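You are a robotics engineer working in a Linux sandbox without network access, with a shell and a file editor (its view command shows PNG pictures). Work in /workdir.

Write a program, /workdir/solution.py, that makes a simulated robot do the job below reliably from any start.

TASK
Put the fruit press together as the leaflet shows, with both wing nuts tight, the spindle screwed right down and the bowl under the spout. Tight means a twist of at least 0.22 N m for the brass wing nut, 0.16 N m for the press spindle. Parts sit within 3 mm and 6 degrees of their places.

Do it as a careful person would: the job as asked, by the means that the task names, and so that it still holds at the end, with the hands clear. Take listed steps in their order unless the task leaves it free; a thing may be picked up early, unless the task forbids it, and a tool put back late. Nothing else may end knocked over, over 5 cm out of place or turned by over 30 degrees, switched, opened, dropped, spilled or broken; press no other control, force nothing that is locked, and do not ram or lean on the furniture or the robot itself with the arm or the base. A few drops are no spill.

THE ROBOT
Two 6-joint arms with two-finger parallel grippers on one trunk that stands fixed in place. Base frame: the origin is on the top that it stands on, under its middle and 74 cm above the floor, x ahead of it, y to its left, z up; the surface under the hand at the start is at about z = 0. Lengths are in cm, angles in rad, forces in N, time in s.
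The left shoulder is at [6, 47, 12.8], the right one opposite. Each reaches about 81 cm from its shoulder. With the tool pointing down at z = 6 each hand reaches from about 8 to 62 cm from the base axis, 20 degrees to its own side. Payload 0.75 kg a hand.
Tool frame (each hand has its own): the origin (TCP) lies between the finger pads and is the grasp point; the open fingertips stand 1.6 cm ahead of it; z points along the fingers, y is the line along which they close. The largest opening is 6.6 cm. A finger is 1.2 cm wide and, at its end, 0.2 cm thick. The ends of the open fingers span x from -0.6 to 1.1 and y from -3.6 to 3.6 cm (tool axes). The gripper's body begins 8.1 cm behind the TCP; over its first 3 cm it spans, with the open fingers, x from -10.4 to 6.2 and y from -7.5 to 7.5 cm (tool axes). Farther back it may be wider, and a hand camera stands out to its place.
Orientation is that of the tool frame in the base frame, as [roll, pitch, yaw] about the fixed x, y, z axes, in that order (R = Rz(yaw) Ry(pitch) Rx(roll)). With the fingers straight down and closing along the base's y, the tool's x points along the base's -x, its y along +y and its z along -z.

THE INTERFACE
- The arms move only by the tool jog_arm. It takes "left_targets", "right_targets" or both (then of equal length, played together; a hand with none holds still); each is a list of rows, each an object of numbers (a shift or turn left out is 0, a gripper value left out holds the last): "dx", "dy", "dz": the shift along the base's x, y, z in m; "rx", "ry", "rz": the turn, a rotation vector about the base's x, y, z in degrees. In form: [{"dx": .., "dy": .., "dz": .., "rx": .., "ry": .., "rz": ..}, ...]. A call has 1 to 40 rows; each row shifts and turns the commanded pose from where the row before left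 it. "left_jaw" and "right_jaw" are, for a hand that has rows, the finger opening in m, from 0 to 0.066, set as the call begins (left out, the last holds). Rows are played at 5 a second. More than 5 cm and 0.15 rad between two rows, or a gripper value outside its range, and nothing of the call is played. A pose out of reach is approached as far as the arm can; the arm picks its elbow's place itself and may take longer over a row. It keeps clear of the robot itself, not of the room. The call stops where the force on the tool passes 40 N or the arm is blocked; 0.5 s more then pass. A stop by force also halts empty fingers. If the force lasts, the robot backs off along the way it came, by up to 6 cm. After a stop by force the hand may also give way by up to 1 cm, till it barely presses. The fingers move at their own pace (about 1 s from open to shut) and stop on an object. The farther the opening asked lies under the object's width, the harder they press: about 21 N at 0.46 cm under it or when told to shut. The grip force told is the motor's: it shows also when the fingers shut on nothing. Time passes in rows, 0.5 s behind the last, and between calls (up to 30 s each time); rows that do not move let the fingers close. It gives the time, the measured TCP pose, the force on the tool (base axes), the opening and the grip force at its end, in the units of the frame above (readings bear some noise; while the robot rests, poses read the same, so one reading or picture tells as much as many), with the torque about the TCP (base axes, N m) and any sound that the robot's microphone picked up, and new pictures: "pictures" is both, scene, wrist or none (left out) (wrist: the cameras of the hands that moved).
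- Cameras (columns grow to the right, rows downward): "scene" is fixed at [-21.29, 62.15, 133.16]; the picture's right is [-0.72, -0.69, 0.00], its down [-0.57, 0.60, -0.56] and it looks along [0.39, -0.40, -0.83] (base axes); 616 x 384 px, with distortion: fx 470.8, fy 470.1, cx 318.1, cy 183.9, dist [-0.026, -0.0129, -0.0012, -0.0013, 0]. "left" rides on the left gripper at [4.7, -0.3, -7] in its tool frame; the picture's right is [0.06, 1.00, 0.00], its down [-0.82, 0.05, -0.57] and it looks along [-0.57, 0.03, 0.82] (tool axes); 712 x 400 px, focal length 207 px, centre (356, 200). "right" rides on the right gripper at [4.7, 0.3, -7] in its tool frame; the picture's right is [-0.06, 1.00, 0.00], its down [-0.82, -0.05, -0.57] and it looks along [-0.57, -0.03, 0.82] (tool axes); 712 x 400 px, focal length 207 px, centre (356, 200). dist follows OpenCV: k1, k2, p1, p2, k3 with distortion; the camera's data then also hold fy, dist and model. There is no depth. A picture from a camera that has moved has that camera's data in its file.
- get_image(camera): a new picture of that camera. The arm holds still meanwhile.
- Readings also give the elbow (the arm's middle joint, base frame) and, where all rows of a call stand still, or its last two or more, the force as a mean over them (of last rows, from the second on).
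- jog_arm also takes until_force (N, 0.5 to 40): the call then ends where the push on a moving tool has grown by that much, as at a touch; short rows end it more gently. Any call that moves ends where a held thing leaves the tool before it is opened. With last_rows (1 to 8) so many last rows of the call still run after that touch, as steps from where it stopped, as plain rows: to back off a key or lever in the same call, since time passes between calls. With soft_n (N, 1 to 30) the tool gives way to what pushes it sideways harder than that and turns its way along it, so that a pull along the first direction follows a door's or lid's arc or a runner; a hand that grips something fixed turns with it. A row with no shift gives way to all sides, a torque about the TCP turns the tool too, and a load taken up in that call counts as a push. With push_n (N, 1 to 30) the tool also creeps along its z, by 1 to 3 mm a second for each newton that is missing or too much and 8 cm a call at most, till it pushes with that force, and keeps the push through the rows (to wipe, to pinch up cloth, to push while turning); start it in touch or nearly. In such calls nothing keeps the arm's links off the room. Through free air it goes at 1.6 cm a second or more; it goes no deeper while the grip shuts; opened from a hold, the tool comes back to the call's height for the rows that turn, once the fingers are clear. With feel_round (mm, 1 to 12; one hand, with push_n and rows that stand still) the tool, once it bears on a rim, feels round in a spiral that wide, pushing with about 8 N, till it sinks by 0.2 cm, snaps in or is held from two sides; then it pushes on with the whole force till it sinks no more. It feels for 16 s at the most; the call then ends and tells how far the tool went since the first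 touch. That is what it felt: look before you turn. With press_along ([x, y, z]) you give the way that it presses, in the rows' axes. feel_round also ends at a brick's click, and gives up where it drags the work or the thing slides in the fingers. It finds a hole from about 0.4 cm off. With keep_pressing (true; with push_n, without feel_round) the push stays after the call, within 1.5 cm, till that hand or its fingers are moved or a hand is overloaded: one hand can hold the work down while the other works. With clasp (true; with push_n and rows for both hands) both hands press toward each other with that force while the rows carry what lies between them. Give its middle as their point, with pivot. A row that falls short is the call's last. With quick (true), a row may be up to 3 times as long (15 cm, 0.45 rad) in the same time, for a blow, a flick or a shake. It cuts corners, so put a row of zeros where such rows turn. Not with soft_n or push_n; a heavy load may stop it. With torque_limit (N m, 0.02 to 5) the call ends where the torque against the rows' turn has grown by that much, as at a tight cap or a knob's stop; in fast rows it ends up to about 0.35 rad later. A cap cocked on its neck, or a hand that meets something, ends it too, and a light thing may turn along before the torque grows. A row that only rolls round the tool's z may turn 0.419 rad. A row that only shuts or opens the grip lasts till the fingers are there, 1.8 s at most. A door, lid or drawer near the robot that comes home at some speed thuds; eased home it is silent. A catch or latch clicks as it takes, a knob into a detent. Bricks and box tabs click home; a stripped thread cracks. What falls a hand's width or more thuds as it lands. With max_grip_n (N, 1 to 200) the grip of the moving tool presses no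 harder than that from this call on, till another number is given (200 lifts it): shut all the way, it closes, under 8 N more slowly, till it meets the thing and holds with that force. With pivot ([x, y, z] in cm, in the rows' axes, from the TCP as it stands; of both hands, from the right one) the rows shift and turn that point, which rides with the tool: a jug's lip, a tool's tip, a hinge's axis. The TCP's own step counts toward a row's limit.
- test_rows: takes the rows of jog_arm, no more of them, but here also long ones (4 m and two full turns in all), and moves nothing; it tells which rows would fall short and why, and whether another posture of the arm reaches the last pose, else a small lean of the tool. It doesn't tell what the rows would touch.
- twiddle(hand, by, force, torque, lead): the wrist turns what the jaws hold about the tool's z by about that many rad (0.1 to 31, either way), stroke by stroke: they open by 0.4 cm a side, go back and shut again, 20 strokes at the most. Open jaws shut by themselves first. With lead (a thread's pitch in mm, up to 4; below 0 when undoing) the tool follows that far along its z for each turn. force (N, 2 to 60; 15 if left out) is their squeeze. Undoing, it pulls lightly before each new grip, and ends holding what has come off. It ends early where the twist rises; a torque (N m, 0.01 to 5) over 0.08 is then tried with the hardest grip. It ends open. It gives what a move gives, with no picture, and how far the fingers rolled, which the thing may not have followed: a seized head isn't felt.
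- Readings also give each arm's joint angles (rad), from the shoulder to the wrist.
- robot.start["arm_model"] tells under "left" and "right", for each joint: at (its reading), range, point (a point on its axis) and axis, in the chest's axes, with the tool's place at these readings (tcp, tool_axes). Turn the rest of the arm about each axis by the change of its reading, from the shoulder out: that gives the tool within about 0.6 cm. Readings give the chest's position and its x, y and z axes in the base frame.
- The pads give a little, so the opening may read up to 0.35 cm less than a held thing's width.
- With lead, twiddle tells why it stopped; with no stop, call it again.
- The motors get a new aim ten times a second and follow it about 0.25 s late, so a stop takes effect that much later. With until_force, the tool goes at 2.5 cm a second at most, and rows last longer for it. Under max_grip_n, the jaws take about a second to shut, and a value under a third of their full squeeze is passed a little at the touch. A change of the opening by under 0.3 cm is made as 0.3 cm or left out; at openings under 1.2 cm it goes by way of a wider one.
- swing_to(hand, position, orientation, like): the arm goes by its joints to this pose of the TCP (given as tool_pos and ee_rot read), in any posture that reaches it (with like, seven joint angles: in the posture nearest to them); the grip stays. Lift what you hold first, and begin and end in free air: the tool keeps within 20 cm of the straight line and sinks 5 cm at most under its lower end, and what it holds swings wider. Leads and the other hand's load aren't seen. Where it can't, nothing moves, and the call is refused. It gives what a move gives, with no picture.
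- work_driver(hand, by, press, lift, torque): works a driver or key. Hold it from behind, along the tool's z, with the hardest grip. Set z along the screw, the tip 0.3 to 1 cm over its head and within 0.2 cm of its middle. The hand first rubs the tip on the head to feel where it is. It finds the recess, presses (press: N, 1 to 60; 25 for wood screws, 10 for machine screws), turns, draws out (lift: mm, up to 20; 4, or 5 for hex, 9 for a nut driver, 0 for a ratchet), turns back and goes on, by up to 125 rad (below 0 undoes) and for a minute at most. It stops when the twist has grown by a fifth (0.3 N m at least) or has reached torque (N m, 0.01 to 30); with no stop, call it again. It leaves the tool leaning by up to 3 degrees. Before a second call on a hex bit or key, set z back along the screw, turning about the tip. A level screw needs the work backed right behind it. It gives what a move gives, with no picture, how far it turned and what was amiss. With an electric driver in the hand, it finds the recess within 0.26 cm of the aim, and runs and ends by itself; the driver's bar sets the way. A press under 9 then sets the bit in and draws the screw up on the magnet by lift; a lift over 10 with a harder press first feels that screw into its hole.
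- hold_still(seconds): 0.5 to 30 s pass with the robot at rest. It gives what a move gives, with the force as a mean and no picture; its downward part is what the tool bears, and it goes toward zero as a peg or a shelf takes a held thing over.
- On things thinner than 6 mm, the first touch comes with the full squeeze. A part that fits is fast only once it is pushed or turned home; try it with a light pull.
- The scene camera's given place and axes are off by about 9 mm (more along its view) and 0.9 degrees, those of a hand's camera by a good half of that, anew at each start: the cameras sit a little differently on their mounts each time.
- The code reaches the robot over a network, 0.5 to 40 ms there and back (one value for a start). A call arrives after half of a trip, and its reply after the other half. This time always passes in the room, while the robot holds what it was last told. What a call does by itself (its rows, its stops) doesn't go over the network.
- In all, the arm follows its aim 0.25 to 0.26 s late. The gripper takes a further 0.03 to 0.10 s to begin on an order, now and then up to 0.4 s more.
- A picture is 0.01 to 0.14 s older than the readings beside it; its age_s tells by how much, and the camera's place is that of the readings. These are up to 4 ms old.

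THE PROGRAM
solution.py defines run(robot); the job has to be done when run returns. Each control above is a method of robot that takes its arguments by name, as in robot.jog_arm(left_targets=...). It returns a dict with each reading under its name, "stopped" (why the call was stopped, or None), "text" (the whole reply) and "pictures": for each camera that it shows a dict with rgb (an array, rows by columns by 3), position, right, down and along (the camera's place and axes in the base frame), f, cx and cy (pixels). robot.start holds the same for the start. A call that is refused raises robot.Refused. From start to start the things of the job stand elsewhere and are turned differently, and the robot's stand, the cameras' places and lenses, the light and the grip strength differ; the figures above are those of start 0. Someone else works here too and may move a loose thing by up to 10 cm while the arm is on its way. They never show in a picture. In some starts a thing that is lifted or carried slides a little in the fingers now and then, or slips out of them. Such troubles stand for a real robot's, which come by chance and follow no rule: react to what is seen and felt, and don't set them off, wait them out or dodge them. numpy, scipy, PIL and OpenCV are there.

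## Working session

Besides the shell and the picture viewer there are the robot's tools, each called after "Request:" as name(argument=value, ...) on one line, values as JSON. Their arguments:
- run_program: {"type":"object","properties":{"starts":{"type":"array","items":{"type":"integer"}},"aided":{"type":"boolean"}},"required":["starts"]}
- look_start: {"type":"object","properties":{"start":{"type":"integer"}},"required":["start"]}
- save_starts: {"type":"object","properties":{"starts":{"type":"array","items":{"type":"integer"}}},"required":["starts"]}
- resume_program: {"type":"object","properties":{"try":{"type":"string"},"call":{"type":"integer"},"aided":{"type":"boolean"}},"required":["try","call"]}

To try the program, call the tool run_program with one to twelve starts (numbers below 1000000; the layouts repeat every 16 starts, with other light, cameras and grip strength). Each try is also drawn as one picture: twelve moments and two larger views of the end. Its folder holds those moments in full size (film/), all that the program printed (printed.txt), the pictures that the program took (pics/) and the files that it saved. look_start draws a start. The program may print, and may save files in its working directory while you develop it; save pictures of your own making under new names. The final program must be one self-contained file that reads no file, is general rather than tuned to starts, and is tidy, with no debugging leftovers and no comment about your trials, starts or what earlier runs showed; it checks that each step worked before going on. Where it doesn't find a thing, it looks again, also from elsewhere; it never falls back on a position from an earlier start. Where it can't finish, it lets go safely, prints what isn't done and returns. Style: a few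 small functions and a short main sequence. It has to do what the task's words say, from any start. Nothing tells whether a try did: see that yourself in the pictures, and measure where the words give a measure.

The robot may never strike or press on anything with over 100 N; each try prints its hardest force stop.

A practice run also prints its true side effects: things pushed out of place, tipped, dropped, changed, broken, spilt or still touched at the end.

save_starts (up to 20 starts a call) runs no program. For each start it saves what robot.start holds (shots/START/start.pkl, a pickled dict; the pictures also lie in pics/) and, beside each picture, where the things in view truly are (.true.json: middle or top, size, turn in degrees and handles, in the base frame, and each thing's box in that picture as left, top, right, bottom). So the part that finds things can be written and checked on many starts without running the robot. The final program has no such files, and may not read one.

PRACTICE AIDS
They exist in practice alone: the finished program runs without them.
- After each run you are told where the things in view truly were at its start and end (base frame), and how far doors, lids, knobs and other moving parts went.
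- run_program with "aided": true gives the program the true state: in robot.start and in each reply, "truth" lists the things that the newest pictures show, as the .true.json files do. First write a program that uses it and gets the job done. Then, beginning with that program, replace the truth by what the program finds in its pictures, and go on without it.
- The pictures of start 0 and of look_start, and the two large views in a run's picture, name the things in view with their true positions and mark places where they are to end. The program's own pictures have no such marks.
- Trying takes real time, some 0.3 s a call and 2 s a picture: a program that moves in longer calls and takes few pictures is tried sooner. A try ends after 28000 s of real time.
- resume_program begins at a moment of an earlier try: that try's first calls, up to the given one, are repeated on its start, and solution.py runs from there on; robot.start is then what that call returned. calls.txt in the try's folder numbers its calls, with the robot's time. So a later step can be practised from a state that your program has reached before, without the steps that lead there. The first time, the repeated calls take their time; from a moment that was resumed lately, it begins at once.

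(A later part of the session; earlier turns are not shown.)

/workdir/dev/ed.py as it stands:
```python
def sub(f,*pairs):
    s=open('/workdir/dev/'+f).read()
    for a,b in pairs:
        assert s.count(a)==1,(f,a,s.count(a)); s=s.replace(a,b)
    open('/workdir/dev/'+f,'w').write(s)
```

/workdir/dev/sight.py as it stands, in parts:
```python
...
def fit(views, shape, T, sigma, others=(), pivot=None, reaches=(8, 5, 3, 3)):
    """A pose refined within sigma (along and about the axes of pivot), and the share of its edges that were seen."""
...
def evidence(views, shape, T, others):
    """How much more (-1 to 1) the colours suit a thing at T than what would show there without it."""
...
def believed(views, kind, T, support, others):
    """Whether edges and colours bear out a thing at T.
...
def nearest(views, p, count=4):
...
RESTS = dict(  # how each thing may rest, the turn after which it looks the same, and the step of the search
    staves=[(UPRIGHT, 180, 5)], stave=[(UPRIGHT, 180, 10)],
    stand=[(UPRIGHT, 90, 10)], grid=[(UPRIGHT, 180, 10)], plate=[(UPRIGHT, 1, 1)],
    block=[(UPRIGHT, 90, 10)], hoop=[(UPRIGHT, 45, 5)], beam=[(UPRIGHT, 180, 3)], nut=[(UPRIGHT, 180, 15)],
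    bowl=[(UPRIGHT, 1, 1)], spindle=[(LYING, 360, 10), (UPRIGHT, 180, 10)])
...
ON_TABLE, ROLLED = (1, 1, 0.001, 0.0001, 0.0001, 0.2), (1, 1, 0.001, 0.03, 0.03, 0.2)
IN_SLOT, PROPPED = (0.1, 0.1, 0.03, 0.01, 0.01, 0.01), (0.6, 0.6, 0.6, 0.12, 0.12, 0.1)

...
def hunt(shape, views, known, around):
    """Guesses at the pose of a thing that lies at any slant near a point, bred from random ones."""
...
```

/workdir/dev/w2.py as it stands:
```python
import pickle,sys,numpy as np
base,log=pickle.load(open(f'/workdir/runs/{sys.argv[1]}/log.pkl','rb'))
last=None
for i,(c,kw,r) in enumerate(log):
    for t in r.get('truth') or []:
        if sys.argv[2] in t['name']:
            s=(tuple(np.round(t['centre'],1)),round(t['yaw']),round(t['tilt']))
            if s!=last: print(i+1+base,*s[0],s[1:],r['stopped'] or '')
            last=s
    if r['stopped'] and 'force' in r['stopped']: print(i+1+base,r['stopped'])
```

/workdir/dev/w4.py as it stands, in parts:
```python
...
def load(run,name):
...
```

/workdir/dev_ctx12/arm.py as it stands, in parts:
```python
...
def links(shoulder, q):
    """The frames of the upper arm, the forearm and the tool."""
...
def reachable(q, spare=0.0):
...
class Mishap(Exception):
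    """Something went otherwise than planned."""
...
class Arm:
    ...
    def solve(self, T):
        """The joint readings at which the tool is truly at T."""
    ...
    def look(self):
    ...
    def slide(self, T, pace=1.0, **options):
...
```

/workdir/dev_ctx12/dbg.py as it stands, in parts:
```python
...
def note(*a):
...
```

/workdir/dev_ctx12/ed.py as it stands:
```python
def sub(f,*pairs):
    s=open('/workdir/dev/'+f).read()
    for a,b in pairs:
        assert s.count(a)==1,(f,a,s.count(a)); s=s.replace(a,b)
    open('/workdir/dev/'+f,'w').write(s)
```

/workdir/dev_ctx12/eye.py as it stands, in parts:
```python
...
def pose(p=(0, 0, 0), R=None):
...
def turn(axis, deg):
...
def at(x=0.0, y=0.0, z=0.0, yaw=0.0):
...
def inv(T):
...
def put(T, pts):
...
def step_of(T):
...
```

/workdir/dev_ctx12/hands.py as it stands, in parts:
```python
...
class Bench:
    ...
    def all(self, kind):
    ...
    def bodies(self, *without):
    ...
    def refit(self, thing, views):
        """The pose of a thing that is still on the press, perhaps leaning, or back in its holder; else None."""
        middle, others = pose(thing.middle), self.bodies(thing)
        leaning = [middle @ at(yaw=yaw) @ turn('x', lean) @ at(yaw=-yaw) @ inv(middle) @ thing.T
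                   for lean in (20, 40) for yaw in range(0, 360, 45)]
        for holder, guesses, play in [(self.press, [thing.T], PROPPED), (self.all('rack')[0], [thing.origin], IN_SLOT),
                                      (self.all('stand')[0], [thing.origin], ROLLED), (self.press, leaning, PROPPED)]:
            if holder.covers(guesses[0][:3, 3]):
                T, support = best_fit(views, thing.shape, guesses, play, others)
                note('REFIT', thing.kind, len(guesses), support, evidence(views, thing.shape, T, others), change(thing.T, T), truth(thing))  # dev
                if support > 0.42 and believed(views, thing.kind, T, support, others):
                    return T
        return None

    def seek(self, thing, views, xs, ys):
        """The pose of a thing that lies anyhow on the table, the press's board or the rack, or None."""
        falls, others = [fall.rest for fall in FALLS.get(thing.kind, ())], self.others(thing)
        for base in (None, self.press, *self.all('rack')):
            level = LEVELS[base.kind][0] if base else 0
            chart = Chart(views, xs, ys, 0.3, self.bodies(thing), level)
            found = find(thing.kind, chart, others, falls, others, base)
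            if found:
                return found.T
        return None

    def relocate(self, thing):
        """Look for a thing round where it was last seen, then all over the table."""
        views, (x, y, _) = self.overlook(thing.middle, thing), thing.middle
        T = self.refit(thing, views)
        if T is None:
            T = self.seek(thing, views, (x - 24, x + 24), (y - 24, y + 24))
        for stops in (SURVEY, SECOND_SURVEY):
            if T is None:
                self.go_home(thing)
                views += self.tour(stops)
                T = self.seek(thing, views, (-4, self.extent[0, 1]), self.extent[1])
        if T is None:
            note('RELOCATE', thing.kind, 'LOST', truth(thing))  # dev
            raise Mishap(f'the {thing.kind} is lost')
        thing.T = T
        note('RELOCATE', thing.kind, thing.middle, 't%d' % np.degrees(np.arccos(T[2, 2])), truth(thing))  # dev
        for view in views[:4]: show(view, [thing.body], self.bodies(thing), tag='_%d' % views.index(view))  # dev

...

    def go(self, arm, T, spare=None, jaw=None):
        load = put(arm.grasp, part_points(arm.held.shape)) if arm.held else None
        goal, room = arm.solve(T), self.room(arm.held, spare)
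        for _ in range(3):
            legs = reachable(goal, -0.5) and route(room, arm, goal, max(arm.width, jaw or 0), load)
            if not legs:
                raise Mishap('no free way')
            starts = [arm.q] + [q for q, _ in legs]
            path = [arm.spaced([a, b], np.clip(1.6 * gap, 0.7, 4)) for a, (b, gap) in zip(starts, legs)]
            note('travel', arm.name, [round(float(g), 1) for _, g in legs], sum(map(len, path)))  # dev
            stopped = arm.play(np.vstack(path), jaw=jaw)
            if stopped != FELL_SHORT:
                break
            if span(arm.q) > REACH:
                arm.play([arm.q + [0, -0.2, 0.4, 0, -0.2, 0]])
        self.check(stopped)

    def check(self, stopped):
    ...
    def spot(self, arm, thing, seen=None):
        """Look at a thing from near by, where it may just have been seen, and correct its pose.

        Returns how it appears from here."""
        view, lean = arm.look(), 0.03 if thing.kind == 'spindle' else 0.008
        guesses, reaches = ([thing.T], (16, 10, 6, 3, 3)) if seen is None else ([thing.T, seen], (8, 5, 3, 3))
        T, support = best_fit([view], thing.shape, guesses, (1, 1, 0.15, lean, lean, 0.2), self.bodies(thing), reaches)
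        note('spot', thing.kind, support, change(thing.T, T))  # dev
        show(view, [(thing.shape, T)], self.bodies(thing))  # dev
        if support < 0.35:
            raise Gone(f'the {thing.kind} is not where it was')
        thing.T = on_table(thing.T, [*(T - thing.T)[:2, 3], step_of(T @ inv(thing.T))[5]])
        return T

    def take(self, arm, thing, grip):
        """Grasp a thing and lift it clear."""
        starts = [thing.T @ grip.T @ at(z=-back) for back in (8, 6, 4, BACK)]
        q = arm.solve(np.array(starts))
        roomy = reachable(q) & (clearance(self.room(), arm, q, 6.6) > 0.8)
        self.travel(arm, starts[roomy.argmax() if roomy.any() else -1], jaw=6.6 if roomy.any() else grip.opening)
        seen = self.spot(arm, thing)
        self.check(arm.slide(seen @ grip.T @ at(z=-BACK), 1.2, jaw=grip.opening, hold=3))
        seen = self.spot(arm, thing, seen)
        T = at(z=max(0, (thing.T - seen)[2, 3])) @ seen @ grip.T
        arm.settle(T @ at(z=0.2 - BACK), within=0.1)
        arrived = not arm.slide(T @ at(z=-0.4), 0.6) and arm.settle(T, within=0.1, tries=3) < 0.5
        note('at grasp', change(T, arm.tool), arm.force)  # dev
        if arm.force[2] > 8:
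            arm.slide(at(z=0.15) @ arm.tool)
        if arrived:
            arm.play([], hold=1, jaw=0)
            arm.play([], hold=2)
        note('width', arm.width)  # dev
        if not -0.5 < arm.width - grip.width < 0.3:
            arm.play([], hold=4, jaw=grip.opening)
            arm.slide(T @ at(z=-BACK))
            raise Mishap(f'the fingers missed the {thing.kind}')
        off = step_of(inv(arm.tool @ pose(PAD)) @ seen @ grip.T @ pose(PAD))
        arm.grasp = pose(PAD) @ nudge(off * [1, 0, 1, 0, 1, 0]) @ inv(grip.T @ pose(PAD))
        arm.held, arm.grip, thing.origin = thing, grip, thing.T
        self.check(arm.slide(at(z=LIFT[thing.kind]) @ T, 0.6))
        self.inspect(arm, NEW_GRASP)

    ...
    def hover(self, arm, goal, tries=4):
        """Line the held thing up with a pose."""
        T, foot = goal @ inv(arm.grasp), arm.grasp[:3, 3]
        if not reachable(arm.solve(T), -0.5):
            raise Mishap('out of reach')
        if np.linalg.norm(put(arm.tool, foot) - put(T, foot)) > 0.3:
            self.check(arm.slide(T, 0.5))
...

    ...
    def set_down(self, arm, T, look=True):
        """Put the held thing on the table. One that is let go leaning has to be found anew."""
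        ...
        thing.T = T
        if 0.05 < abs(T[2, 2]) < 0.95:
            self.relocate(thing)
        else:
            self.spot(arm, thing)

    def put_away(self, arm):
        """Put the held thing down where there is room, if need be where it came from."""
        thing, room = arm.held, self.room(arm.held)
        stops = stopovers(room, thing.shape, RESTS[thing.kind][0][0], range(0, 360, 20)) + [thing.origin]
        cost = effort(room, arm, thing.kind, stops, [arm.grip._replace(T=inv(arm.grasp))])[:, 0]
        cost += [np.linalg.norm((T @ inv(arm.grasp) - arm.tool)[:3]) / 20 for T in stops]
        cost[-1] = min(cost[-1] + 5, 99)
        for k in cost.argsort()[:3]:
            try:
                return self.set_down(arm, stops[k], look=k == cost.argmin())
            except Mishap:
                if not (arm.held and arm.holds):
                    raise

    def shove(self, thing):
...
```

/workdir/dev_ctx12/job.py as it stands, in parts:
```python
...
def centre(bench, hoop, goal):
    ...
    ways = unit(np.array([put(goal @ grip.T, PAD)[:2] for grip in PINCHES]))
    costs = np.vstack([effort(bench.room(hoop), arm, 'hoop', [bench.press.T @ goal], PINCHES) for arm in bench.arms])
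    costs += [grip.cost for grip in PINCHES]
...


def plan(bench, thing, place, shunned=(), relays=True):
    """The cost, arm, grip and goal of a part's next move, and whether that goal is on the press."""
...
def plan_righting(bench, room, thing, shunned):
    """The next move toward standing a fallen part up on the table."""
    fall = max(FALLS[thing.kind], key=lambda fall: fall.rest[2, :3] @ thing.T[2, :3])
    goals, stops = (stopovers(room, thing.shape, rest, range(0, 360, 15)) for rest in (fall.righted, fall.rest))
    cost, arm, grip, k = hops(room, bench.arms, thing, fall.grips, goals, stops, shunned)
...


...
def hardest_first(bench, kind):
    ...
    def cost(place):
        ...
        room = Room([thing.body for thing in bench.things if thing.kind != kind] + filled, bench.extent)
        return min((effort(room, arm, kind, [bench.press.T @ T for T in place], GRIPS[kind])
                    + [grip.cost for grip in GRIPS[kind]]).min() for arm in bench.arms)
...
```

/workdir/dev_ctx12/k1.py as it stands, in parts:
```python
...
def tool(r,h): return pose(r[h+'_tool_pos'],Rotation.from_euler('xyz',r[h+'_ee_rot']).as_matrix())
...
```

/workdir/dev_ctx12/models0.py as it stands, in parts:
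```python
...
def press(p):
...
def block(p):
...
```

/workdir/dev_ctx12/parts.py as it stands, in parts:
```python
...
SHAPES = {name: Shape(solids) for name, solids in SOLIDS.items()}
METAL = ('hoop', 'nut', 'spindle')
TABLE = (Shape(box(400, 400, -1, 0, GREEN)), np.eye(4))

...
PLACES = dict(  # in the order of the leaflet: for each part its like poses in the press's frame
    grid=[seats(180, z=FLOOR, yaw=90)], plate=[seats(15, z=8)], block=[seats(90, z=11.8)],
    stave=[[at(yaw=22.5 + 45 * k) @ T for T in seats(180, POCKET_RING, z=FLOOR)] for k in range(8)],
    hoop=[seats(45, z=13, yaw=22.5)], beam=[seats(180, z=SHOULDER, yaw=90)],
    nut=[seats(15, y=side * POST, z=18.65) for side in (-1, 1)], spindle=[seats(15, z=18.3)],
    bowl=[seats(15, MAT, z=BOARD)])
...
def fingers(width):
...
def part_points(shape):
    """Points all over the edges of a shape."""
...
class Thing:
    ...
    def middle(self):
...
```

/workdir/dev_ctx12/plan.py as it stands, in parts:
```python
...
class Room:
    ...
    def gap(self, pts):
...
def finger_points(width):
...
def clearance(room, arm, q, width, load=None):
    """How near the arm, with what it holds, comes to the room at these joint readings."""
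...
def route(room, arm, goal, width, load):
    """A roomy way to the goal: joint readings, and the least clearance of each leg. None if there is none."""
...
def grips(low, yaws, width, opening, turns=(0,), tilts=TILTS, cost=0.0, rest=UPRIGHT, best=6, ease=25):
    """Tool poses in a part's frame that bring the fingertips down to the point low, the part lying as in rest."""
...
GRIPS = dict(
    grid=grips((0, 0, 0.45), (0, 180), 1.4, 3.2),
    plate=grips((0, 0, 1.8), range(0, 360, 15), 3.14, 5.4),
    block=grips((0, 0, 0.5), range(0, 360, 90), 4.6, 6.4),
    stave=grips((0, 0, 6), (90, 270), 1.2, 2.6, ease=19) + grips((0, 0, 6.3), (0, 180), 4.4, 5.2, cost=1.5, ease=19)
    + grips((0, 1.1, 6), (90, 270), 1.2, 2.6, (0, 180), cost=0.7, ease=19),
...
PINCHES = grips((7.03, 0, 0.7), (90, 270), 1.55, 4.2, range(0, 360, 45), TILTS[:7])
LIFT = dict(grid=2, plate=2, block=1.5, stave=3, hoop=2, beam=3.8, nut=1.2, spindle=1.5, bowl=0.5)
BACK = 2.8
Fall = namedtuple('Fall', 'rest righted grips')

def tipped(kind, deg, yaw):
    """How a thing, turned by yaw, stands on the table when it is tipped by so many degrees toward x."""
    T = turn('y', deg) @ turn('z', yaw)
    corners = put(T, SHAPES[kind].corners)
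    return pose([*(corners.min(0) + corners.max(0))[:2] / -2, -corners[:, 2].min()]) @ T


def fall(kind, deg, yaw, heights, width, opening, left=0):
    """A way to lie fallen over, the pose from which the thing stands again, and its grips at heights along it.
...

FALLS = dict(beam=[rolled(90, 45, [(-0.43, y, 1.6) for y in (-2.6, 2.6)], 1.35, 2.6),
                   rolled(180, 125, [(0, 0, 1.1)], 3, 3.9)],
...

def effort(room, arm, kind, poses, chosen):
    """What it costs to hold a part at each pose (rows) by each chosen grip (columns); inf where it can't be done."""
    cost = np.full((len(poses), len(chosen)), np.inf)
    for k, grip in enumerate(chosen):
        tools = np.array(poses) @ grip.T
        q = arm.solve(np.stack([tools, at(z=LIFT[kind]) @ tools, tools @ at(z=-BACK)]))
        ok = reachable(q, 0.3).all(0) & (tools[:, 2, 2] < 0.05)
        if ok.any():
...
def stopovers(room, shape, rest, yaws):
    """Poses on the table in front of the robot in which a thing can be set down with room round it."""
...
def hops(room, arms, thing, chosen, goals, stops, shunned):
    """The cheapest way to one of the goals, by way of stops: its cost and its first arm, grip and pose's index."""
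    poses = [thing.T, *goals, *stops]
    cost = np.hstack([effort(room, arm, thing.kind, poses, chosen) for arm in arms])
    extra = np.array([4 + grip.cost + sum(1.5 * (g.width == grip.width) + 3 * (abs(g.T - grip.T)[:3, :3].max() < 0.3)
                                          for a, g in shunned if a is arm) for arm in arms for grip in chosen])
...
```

```bash
cd /workdir/dev; python - <<'E'
from ed import sub
sub('plan.py',
('''def tipped(kind, deg, yaw):
    """How a thing, turned by yaw, stands on the table when it is tipped by so many degrees toward x."""
    T = turn('y', deg) @ turn('z', yaw)
    corners = put(T, SHAPES[kind].corners)
    return pose([*(corners.min(0) + corners.max(0))[:2] / -2, -corners[:, 2].min()]) @ T
''','''def grounded(shape, T):
    """How a shape stands on the table over the origin when it is turned as in T."""
    corners = put(T, shape.corners)
    return pose([*(corners.min(0) + corners.max(0))[:2] / -2, -corners[:, 2].min()]) @ T


def tipped(kind, deg, yaw):
    """How a thing, turned by yaw, stands on the table when it is tipped by so many degrees toward x."""
    return grounded(SHAPES[kind], turn('y', deg) @ turn('z', yaw))
'''),
('''FALLS = dict(beam=[''','''def on_edge():
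    """The hoop on its edge, the pose from which it sinks flat, and its grips on the sides that are uppermost."""
    rest = tipped('hoop', 90, 0)
    found = grips((0, 0, 14.4), (90, 270), 1.7, 3.2, (-45, 0, 45), (-32, -16, 0, 16, 32), rest=rest, best=0, ease=40)
    return Fall(rest, tipped('hoop', 28, 0), found)


FALLS = dict(hoop=[on_edge()],
             beam=['''),
('''def effort(room, arm, kind, poses, chosen):
    """What it costs to hold a part at each pose (rows) by each chosen grip (columns); inf where it can't be done."""
    cost = np.full((len(poses), len(chosen)), np.inf)
    for k, grip in enumerate(chosen):
        tools = np.array(poses) @ grip.T
        q = arm.solve(np.stack([tools, at(z=LIFT[kind]) @ tools, tools @ at(z=-BACK)]))
''','''def headroom(room, thing):
    """How high a thing has to be lifted to come free: one that lies aslant may be hooked on something."""
    depth = -room.gap(put(thing.T, part_points(thing.shape))).min() if 0.05 < abs(thing.T[2, 2]) < 0.97 else 0
    return np.clip(depth + 0.5, LIFT[thing.kind], 8)


def effort(room, arm, lift, poses, chosen):
    """What it costs to hold a part at each pose (rows) by each chosen grip (columns); inf where it can't be done."""
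    cost = np.full((len(poses), len(chosen)), np.inf)
    for k, grip in enumerate(chosen):
        tools = np.array(poses) @ grip.T
        q = arm.solve(np.stack([tools, at(z=lift) @ tools, tools @ at(z=-BACK)]))
'''),
('''    poses = [thing.T, *goals, *stops]
    cost = np.hstack([effort(room, arm, thing.kind, poses, chosen) for arm in arms])
''','''    cost = np.block([[effort(room, arm, lift, poses, chosen) for arm in arms]
                     for lift, poses in ((headroom(room, thing), [thing.T]), (LIFT[thing.kind], goals + stops))])
'''))
sub('job.py',
("effort(bench.room(hoop), arm, 'hoop', [bench.press.T @ goal], PINCHES)","effort(bench.room(hoop), arm, 0, [bench.press.T @ goal], PINCHES)"),
("effort(room, arm, kind, [bench.press.T @ T for T in place], GRIPS[kind])","effort(room, arm, LIFT[kind], [bench.press.T @ T for T in place], GRIPS[kind])"),
('''    fall = max(FALLS[thing.kind], key=lambda fall: fall.rest[2, :3] @ thing.T[2, :3])
''','''    likes = [thing.T @ at(yaw=yaw) for yaw in range(0, 360, RESTS[thing.kind][0][1])]
    fall, thing.T = max(itertools.product(FALLS[thing.kind], likes), key=lambda way: way[0].rest[2, :3] @ way[1][2, :3])
'''))
sub('hands.py',
('''        for holder, guesses, play in [(self.press, [thing.T], PROPPED), (self.all('rack')[0], [thing.origin], IN_SLOT),
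''','''        cocked = [thing.origin @ at(z=abs(lean) / 25) @ turn('x', lean) for lean in (0, -10, 10, -22, 22)]
        for holder, guesses, play in [(self.press, [thing.T], PROPPED), (self.all('rack')[0], cocked, IN_SLOT),
'''),
('''        falls, others = [fall.rest for fall in FALLS.get(thing.kind, ())], self.others(thing)
''','''        falls, others = [fall.rest for fall in FALLS.get(thing.kind, ())], self.others(thing)
'''),
('''    def relocate(self, thing):
        """Look for a thing round where it was last seen, then all over the table."""
''','''    def trace(self, thing, views):
        """The pose of a thing that has come to rest at any slant near where it was last seen, or None."""
        views, others = nearest(views, thing.middle * (1, 1, 0.3), 8), self.bodies(thing)
        guesses = hunt(thing.shape, views, [other.body for other in self.things if other is not thing], thing.middle)
        T, support = max((fit(views, thing.shape, guess, PROPPED, others) for guess in guesses),
                         key=lambda found: found[1] + 0.2 * min(0, put(found[0], thing.shape.corners)[:, 2].min()))
        note('TRACE', len(views), support, evidence(views, thing.shape, T, others), Thing(thing.kind, T).middle, T[2, 2])  # dev
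        if thing.kind in REVERSIBLE and T[2, 2] < 0:
            T = T @ at(z=2 * thing.shape.corners[:, 2].mean()) @ turn('x', 180)
        return T if believed(views, thing.kind, T, support, others) else None

    def relocate(self, thing):
        """Look for a thing round where it was last seen, then all over the table."""
'''),
('''        if T is None:
            note('RELOCATE', thing.kind, 'LOST',''','''        if T is None:
            T = self.trace(thing, views)
        if T is None:
            note('RELOCATE', thing.kind, 'LOST','''),
('''            legs = reachable(goal, -0.5) and route(room, arm, goal, max(arm.width, jaw or 0), load)
''','''            legs = self.allows(arm, goal) and route(room, arm, goal, max(arm.width, jaw or 0), load)
'''),
('''    def go(self, arm, T, spare=None, jaw=None):
''','''    def allows(self, arm, q):
        """Whether the arm can take a posture, and has room for it though its part may have turned in the fingers."""
        turned = arm.held and np.linalg.norm(step_of(arm.grip.T @ arm.grasp)[3:]) > 0.15
        return reachable(q, -0.5) and not (turned and clearance(self.room(arm.held), arm, q[None], arm.width)[0] < 0)

    def go(self, arm, T, spare=None, jaw=None):
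'''),
('''        if not reachable(arm.solve(T), -0.5):
            raise Mishap('out of reach')
''','''        if not self.allows(arm, arm.solve(T)):
            raise Mishap('out of reach')
'''),
("lean = arm.look(), 0.03 if thing.kind == 'spindle' else 0.008","lean = arm.look(), 0.03 if thing.kind == 'spindle' or 0.05 < thing.T[2, 2] < 0.99 else 0.008"),
('''        self.check(arm.slide(at(z=LIFT[thing.kind]) @ T, 0.6))
''','''        self.check(arm.slide(at(z=headroom(self.room(thing), thing)) @ T, 0.6))
'''),
('''        """Put the held thing down where there is room, if need be where it came from."""
        thing, room = arm.held, self.room(arm.held)
        stops = stopovers(room, thing.shape, RESTS[thing.kind][0][0], range(0, 360, 20)) + [thing.origin]
        cost = effort(room, arm, thing.kind, stops, [arm.grip._replace(T=inv(arm.grasp))])[:, 0]
        cost += [np.linalg.norm((T @ inv(arm.grasp) - arm.tool)[:3]) / 20 for T in stops]
        cost[-1] = min(cost[-1] + 5, 99)
        for k in cost.argsort()[:3]:
            try:
                return self.set_down(arm, stops[k], look=k == cost.argmin())
            except Mishap:
                if not (arm.held and arm.holds):
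                    raise
''','''        """Put the held thing down where there is room; if need be where it came from, or turned as it hangs."""
        thing, room = arm.held, self.room(arm.held)
        proper, anyhow = (stopovers(room, thing.shape, rest, range(0, 360, 20))
                          for rest in (RESTS[thing.kind][0][0], grounded(thing.shape, thing.T)))
        tips = put(inv(arm.grasp), finger_points(arm.grip.opening))
        stops = [at(z=max(0, 0.2 - put(T, tips)[:, 2].min())) @ T for T in (*proper, thing.origin, *anyhow)]
        cost = effort(room, arm, 2, stops, [arm.grip._replace(T=inv(arm.grasp))])[:, 0]
        cost += [np.linalg.norm((T @ inv(arm.grasp) - arm.tool)[:3]) / 20 for T in stops]
        cost += [0] * len(proper) + [5 + 10 * (0.05 < thing.origin[2, 2] < 0.97)] + [8] * len(anyhow)
        for k in cost.argsort()[:min(3, np.isfinite(cost).sum())]:
            try:
                note('AWAY', k, len(proper), cost[k], stops[k][:3, 3])  # dev
                return self.set_down(arm, stops[k], look=k == cost.argmin())
            except Mishap:
                if not (arm.held and arm.holds):
                    raise
        raise Mishap(f'there is no room for the {thing.kind}')
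'''))
sub('parts.py',("METAL = ('hoop', 'nut', 'spindle')\n","METAL, REVERSIBLE = ('hoop', 'nut', 'spindle'), ('block', 'stave')\n"))
sub('sight.py',("IN_SLOT, PROPPED = (0.1, 0.1, 0.03, 0.01, 0.01, 0.01),","IN_SLOT, PROPPED = (0.2, 0.2, 0.15, 0.04, 0.04, 0.02),"))
E
grep -n "effort(" *.py | grep -v "^[a-w][0-9]" | cut -c1-160
cat > w8.py <<'E'
from w4 import *
import time
b=load('049_start114','stave7'); th=b.all('hoop')[0]; th.T=pickle.load(open('/tmp/hoop114.pkl','rb'))
room=b.room(th); print('headroom',headroom(room,th))
t=time.time(); cost,arm,grip,goal,last=plan(b,th,PLACES['hoop'][0]); print(time.time()-t,cost,arm.name,goal[:3,3],goal[:3,2],(th.T@grip.T)[:3],np.degrees(arm.solve(goal@grip.T)),np.degrees(arm.solve(th.T@grip.T)))
for a in b.arms: print(effort(room,a,headroom(room,th),[th.T],FALLS['hoop'][0].grips)); print(effort(room,a,0,[th.T],FALLS['hoop'][0].grips))
E
python w8.py
```

```text
hands.py:323:        cost = effort(room, arm, 2, stops, [arm.grip._replace(T=inv(arm.grasp))])[:, 0]
job.py:134:    costs = np.vstack([effort(bench.room(hoop), arm, 0, [bench.press.T @ goal], PINCHES) for arm in bench.arms])
job.py:223:        return min((effort(room, arm, LIFT[kind], [bench.press.T @ T for T in place], GRIPS[kind])
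plan.py:197:def effort(room, arm, lift, poses, chosen):
plan.py:228:    cost = np.block([[effort(room, arm, lift, poses, chosen) for arm in arms]
headroom 3.8296843
1.3851134777069092 4.16 right [ 11.6  -21.     3.69] [0.47 0.   0.88] [[ 0.13 -0.89  0.44 38.88]
 [-0.89  0.09  0.44  4.5 ]
 [-0.43 -0.45 -0.78 16.28]] [131.59   7.69 136.28 -53.89  80.    67.37] [ 59.92  28.01  71.01 -12.13  42.75 -22.41]
[[ inf  inf  inf  inf  inf  inf  inf  inf  inf  inf 0.45 0.65  inf  inf  inf  inf  inf  inf 0.   0.    inf  inf  inf  inf  inf  inf  inf  inf  inf  inf]]
[[ inf  inf  inf  inf  inf  inf  inf  inf  inf  inf 1.84 2.19  inf  inf  inf  inf  inf  inf 1.54 1.39  inf  inf  inf  inf  inf  inf  inf  inf  inf  inf]]
[[ inf  inf  inf  inf  inf  inf  inf  inf  inf  inf  inf  inf  inf 0.    inf  inf 0.85  inf  inf  inf  inf  inf  inf  inf  inf  inf  inf  inf  inf  inf]]
[[ inf  inf  inf  inf  inf  inf  inf  inf  inf  inf  inf  inf  inf 1.51  inf  inf 2.48  inf  inf  inf  inf  inf  inf  inf  inf  inf  inf  inf  inf  inf]]
```

```bash
cd /workdir/dev; python - <<'E'
from ed import sub
sub('job.py',("""    costs = np.vstack([effort(bench.room(hoop), arm, 0, [bench.press.T @ goal], PINCHES) for arm in bench.arms])
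""","""    costs = np.vstack([effort(bench.room(hoop), arm, 2, [bench.press.T @ goal], PINCHES) for arm in bench.arms])
"""))
E
sed -n 385,402p ../runs/048_start114/calls.txt | tr '\n' ';'; python - <<'E'
import json,glob
for n in (434,443,448,450):
    f=glob.glob(f'/workdir/runs/048_start114/pics/{n}_*.json')[0]; j=json.load(open(f)); print(n,{k:v for k,v in j.items() if k in('t','position','age_s')}, list(j))
E
cat rec.py; ls ../runs/048_start114/film
```

```text
385 733.5 s jog_arm;386 736.1 s jog_arm;387 736.9 s jog_arm;388 738.9 s jog_arm;389 740.0 s jog_arm;390 741.1 s jog_arm;391 742.2 s jog_arm;392 743.4 s jog_arm;393 744.3 s jog_arm;394 746.2 s jog_arm;395 747.0 s jog_arm;396 755.5 s jog_arm;397 756.6 s jog_arm;398 757.7 s jog_arm;399 760.0 s jog_arm;400 760.7 s jog_arm;401 763.1 s jog_arm;402 763.8 s jog_arm;434 {'position': [53.5, 66.25, 11.5], 'age_s': 0.017} ['position', 'right', 'down', 'along', 'f', 'cx', 'cy', 'age_s']
443 {'position': [53.7, 65.92, 9.99], 'age_s': 0.017} ['position', 'right', 'down', 'along', 'f', 'cx', 'cy', 'age_s']
448 {'position': [21.14, 7.84, 34.91], 'age_s': 0.026} ['position', 'right', 'down', 'along', 'f', 'cx', 'cy', 'age_s']
450 {'position': [37.11, 19.32, 34.88], 'age_s': 0.027} ['position', 'right', 'down', 'along', 'f', 'cx', 'cy', 'age_s']
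import pickle
from dbg import note
class Rec:
    """wraps the robot and keeps every reply"""
    def __init__(s,robot): s.r=robot; s.start=robot.start; s.Refused=robot.Refused; s.log=[('start',{},robot.start)]; s.base=0
    def __getattr__(s,n):
        def f(**kw):
            r=getattr(s.r,n)(**kw); s.log.append((n,kw,{k:v for k,v in r.items() if k!='pictures'}))
            if r.get('stopped') or 'ound' in r['text'] or 'heard' in r['text']: note('!!',repr(r['text'][:r['text'].find('t: ')][:300]),r.get('stopped'),[l for l in r['text'].split('\n') if 'ound' in l or 'hear' in l])
            return r
        return f
    def save(s,name='log.pkl'): pickle.dump((s.base,s.log[1:]),open(name,'wb'))
00_0s.png
01_37s.png
02_86s.png
03_127s.png
04_158s.png
05_221s.png
06_281s.png
07_395s.png
08_490s.png
09_672s.png
10_786s.png
11_887s.png
```

```bash
cd /workdir/dev; cat > exp.py <<'E'
from exp_full import *
import exp_full
def fresh(b):
    for a in b.arms: a.held=None; a.slack=np.zeros(6); a.aim=links(a.shoulder,a.q+DROOP)[2]
def before(b):
    fresh(b); th=b.all('hoop')[0]; th.T=at(*b.arms[0].tool[:2,3],18); b.relocate(th)
def run(robot): exp_full.run(robot,'/workdir/runs/049_start114/stave7.pkl','hoop',before)
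E
```

```text
(no output)
```

Request:
resume_program(try="048_start114", call=398, aided=true)

```text
start 114: the program ran to its end; ended at 1154 s after 163 calls; force stops 0; side effects: none; picture: runs/050_start114/film.png
truly, at the start (base frame, cm): press stave middle [36.8, 38.8, 4.6], turned -110.0 degrees; press stave middle [35.4, 35.1, 4.6], turned -110.0 degrees; press stave middle [34.1, 31.3, 4.6], turned -110.0 degrees; press stave middle [32.7, 27.5, 4.6], turned -110.0 degrees; press stave middle [43.0, 36.6, 4.6], turned -110.0 degrees; press stave middle [41.7, 32.8, 4.6], turned -110.0 degrees; press stave middle [40.3, 29.1, 4.6], turned -110.0 degrees; press stave middle [38.9, 25.3, 4.6], turned -110.0 degrees; press hoop middle [51.0, 56.9, 0.9], turned 123.0 degrees; drain grid middle [19.1, 28.5, 0.8], turned 27.0 degrees; pressing plate middle [58.0, 6.1, 1.9], turned -151.0 degrees; packing block middle [9.5, -30.6, 1.2], turned 104.0 degrees; cross beam middle [46.8, -29.1, 1.1], turned -94.0 degrees; cider bowl middle [28.6, -22.6, 1.7], turned 17.0 degrees; brass wing nut middle [16.7, -34.9, 1.1], turned -137.0 degrees; brass wing nut middle [30.5, -49.2, 1.1], turned -40.0 degrees
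truly, at the end (base frame, cm): press stave middle [33.4, 11.3, 10.4], turned -66.0 degrees; press stave middle [42.3, 7.7, 10.4], turned -157.0 degrees; press stave middle [29.8, 7.6, 10.4], turned 158.0 degrees; press stave middle [33.4, -1.2, 10.4], turned -113.0 degrees; press stave middle [42.3, 2.5, 10.4], turned 158.0 degrees; press stave middle [38.7, -1.3, 10.4], turned 113.0 degrees; press stave middle [38.7, 11.3, 10.4], turned -112.0 degrees; press stave middle [29.7, 2.3, 10.4], turned -157.0 degrees; press hoop middle [36.0, 5.1, 13.9], turned 67.0 degrees; pressing plate middle [36.0, 5.0, 9.9], turned -129.0 degrees; packing block middle [36.1, 5.1, 13.0], turned 90.0 degrees; cross beam middle [46.8, -29.1, 1.1], turned -94.0 degrees; cider bowl middle [28.6, -22.6, 1.7], turned 17.0 degrees; brass wing nut middle [16.7, -34.9, 1.1], turned -137.0 degrees; brass wing nut middle [30.5, -49.2, 1.1], turned -40.0 degrees; press spindle middle [41.0, -50.2, 1.1], turned 92.0 degrees
done
```

```bash
cd /workdir; cut -c1-190 runs/050_start114/notes.txt | grep -v "cand\|travel\| lean \| press 0" | head -70; python dev/w2.py 050_start114 hoop | head -24 | tr '\n' ';'
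```

```text
[335] REFIT hoop 1 0.09 -0.41 [-0.3 -3.3 -2.4 -2.6  3.  -3.1] T [43.4  5.9  9. ] y68 t63 f-1.1
[335] REFIT hoop 16 0.12 -0.42 [  2.5  -8.   -0.2 -43.8  -1.1   1.4] T [43.4  5.9  9. ] y68 t63 f-1.1
[374] hunt [0.84 0.8  0.76 0.73 0.66 0.62 0.58 0.56 0.54 0.51]
[374] TRACE 8 0.52 0.58 [42.79  6.1   9.03] 0.45
[374] RELOCATE hoop [42.79  6.1   9.03] t63 T [43.4  5.9  9. ] y68 t63 f-1.1
[374] PLAN hoop 4.04 left 1.7 tilt 30 [11.6  27.    3.69] up0.9 False
[376] spot hoop 0.46 [ 0.3 -0.8  0.2 -0.3  0.  -0.5]
[378] spot hoop 0.48 [-0.6  0.7 -0.1 -0.1  0.2  0.2]
[380] at grasp [-0.2 -0.3  1.1 -0.  -0.2 -0.1] [ 2.6 -4.   2.1]
[382] width 1.6
[384] held [0.43 0.39 0.4  0.34] [ 0.3 -0.6 -0.   0.2 -0.3 -0.6] hang -7.4 t64
[387] SLID [ 0.08  0.07  0.06 -0.01  0.43 -0.01  0.03  0.43 -0.01  0.04  0.44 -0.    0.04] [  2.6   4.8 -11.2   3.3  10.6 -16.4] hang -4.8 t48
[389] hover [ 1.5  2.2 -1.8  0.1  0.2  0. ] T [-25.4  20.5   5. ] y38 t30 f-0.8
[390] lower -0.1 [-1.1 -2.3 -0.8 -0.2  0.1 -0.3] [-0.4  3.   2.9] T [-25.6  20.3   4.8] y39 t29 f-0.7
[396] RELOCATE hoop [ 2.94 26.43  0.85] t0 T [ 3.6 26.3  0.9] y49 t0 f0.0
[396] PLAN hoop 4.01 left 1.15 tilt 8 [ 0.  0. 13.] up1.0 True
[398] spot hoop 0.6 [-0.2  0.8 -0.1 -0.1  0.   0. ]
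[400] spot hoop 0.61 [-0.2  0.8 -0.2  0.1 -0.1 -0.1]
[404] at grasp [ 0.1  0.2  0.2  0.1 -0.3 -0.3] [ 0.3 -1.   1.5]
[406] width 1.1
[408] held [0.63 0.61 0.61 0.53] [ 0.7 -0.1  0.5 -0.4  0.   0.1] hang -1.7 t1
[410] SLID [0.47 0.47 0.42 0.4 ] [-0.1  0.1  0.   0.7 -0.6 -0.1] hang -1.7 t0
[412] hover [ 0.3  0.2  1.1  0.2 -0.5 -0.2] T [ 0.   0.  16.2] y68 t2 f15.0
[413] held [0.54 0.52 0.52 0.43] [ 0.1  0.   0.4 -0.6 -0.   0. ] hang -2.0 t2
[418] hover [-1.2  0.   2.2 -0.3  0.4 -0.2] T [-0.1  0.  15.8] y68 t1 f14.8
[419] lower 0.8 [ 0.8  0.5 12.6 -0.4 -0.4  0. ] [ 4.  -3.4  3.4] T [ 0.1  0.  15. ] y68 t2 f13.9
[421] held [0.54 0.53 0.48 0.46] [-0.   0.   0.  -0.3 -0.   0.1] hang -1.9 t2
[423] hover [ 0.1 -0.5 -0.4 -0.1 -0.1  0.3] T [ 0.  -0.1 15.5] y68 t1 f14.5
[424] lower 0.8 [ 1.4 -1.1  8.1 -0.1 -0.1  0.4] [ 3.4 -3.6  3.2] T [ 0.2 -0.2 14.7] y68 t6 f12.6
[427] measure hoop 0.65 [ 0.09 -0.1  13.61] 23.39 5.02 T [ 0.  -0.1 14.5] y69 t5 f13.0
[427] MISHAP not in place
[436] REFIT hoop 1 0.63 0.56 [-0.2 -0.   0.5 -0.1 -0.7  0.2] T [36.   4.9 14.5] y69 t5 f13.0
[436] RELOCATE hoop [35.37  5.07 14.5 ] t5 T [36.   4.9 14.5] y69 t5 f13.0
[436] PLAN hoop 4.01 left 1.15 tilt 13 [ 0.  0. 13.] up1.0 True
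[439] spot hoop 0.57 [0.2 0.4 0.7 0.  0.3 0.2]
[441] spot hoop 0.6 [-0.  -0.2  0.8  0.1  0.4 -0.1]
[444] at grasp [-0.4 -0.2 -0.9  0.1  0.1  0.1] [ 0.6 -0.5  1.1]
[446] width 1.1
[448] held [0.58 0.57 0.49 0.5 ] [ 0.3 -0.1  0.3 -0.1 -0.1 -0. ] hang -2.0 t6
[450] held [0.56 0.53 0.49 0.46] [-0.1  0.1  0.  -0.1  0.  -0. ] hang -1.7 t1
[452] hover [ 2.  -2.7 -0.4 -0.6  0.2 -0.3] T [ 0.2 -0.3 16.2] y67 t0 f15.3
[453] held [0.56 0.53 0.45 0.47] [-0.  0.  0. -0.  0. -0.] hang -1.5 t0
[455] hover [ 0.1  0.  -1.3  0.3 -0.1  0. ] T [ 0.   0.  15.4] y68 t1 f14.4
[456] lower 0.8 [-2.8  0.2  8.8 -0.   0.4 -0.1] [ 5.7 -6.8 -0.9] T [-0.2  0.  14.6] y68 t0 f13.7
[459] measure hoop 0.64 [-0.21 -0.05 13.  ] 22.52 0.07 T [-0.3  0.  13.9] y68 t0 f13.0
[468] basket 0.5 [-0.26 -0.01 12.97] 4 T [-0.3  0.  13.9] y68 t0 f13.0
[468] CENTRE [-0.26 -0.01] None left [-0.92 -0.38] 0.01
[478] pinched [-1.   1.  -3.2  0.4  0.3 -0.3] 1.48 [-0.4  1.2  1.3]
[489] basket 0.5 [ 0.03  0.1  12.97] 4 T [ 0.   0.1 13.9] y67 t0 f13.0
[489] KEPT hoop0
327 43.4 5.9 9.0 (68, 63) ;381 43.3 6.0 9.0 (68, 63) ;382 43.4 6.0 9.0 (68, 63) ;383 43.1 5.9 12.3 (69, 64) ;385 11.0 16.1 19.8 (120, 124) ;386 8.3 26.1 6.5 (59, 48) ;388 10.6 25.6 5.0 (38, 30) ;389 10.6 25.5 5.0 (38, 30) ;390 10.4 25.3 4.8 (39, 29) ;391 10.2 25.6 4.2 (43, 26) ;392 9.8 25.7 4.3 (44, 27) ;393 3.6 26.3 0.9 (49, 0) ;407 3.5 26.3 2.8 (49, 1) ;408 3.6 26.3 2.8 (49, 1) ;409 36.0 4.7 15.2 (68, 0) ;411 35.9 4.8 15.5 (68, 1) ;412 36.0 5.0 16.2 (68, 2) ;414 35.8 4.8 15.6 (67, 1) ;415 36.0 5.0 15.3 (68, 1) ;416 35.9 5.1 15.6 (68, 1) ;417 36.1 4.9 15.7 (68, 1) ;418 35.9 5.0 15.8 (68, 1) ;419 36.1 5.0 15.0 (68, 2) ;420 36.1 5.0 15.7 (68, 2) ;
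```

```bash
cd /workdir/dev; python - <<'E'
from ed import sub
sub('hands.py',('''        if 0.05 < abs(T[2, 2]) < 0.95:
            self.relocate(thing)
''','''        if 0.05 < abs(T[2, 2]) < 0.95:
            arm.slide(arm.tool @ at(z=-BACK), 0.7)
            self.relocate(thing)
'''))
E
python - <<'E'
from w4 import *
for s,n in ((113,'stave3'),(104,'stave6')):
    b=load(f'049_start{s}',n); print([t.middle.round(1).tolist() for t in b.all('stave') if not t.placed], [t.middle.round(1).tolist() for t in b.all('stave') if t.placed])
E
sed -n 292,312p ../runs/048_start113/calls.txt | tr '\n' ';'
```

```text
[[39.5, 21.5, 4.6], [40.5, 25.3, 4.6], [41.4, 29.2, 4.6], [42.4, 33.1, 4.6]] [[39.1, -5.7, 10.4], [42.7, 3.3, 10.4], [38.9, 6.9, 10.4], [42.7, -2.0, 10.4]]
[[37.4, 20.9, 4.6]] [[43.2, -3.7, 10.4], [46.8, -7.4, 10.4], [43.2, -16.3, 10.4], [38.0, -3.7, 10.4], [34.3, -12.6, 10.4], [46.8, -12.6, 10.4], [34.3, -7.4, 10.4]]
292 557.0 s jog_arm;293 558.2 s jog_arm;294 559.3 s jog_arm;295 561.2 s jog_arm;296 562.3 s jog_arm;297 563.5 s jog_arm;298 564.4 s jog_arm;299 565.3 s jog_arm;300 567.6 s jog_arm;301 568.3 s jog_arm;302 571.0 s jog_arm;303 572.2 s jog_arm;304 573.9 s jog_arm;305 575.9 s jog_arm;306 576.6 s jog_arm;307 579.0 s jog_arm;308 579.8 s jog_arm;309 585.1 s jog_arm;310 586.0 s jog_arm;311 586.9 s jog_arm;312 588.2 s jog_arm;
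```

```bash
cd /workdir; cat dev/exp.py; echo ------; cat dev/exp_full.py; echo ------; wc -l dev/{eye,parts,arm,sight,plan,hands,job,main}.py; ls runs | tail -20
```

```text
from exp_full import *
import exp_full
def fresh(b):
    for a in b.arms: a.held=None; a.slack=np.zeros(6); a.aim=links(a.shoulder,a.q+DROOP)[2]
def before(b):
    fresh(b); th=b.all('hoop')[0]; th.T=at(*b.arms[0].tool[:2,3],18); b.relocate(th)
def run(robot): exp_full.run(robot,'/workdir/runs/049_start114/stave7.pkl','hoop',before)
------
from job import *
from rec import Rec
import traceback
def flow(b,until=None):
    for kind in PLACES:
        for i,place in enumerate(hardest_first(b,kind)):
            there=[t for t in b.all(kind) if t.placed and min(np.linalg.norm((b.press.T@T-t.T)[:2,3]) for T in place)<1.5]
            b.kind=kind
            if not there: install(b,kind,place); keep(b,kind+str(i)+'t'*(kind in THREADS))
        if kind==until: return
    b.go_home()
def run(robot,start=None,until=None,before=None):
    pickle.dump(robot.start,open('start.pkl','wb')); robot=Rec(robot); D.out=open('notes.txt','w')
    if start: b=restore(robot,start)
    else: b=Bench(robot); D.link=b.link
    try:
        b.kind='survey'
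        if not start: b.survey(); keep(b,'surveyed')
        if before: before(b)
        flow(b,until)
        print('done')
    except Exception as e:
        traceback.print_exc(file=D.out); note(b.link.reply['text'][:300]); print('FAIL',len(robot.log),b.kind,repr(e))
    robot.save()
------
   317 dev/eye.py
   115 dev/parts.py
   257 dev/arm.py
   301 dev/sight.py
   275 dev/plan.py
   375 dev/hands.py
   298 dev/job.py
    28 dev/main.py
  1966 total
047_start96
047_start97
047_start98
047_start99
048_start104
048_start105
048_start106
048_start107
048_start108
048_start109
048_start110
048_start111
048_start112
048_start113
048_start114
048_start115
049_start104
049_start113
049_start114
050_start114
```

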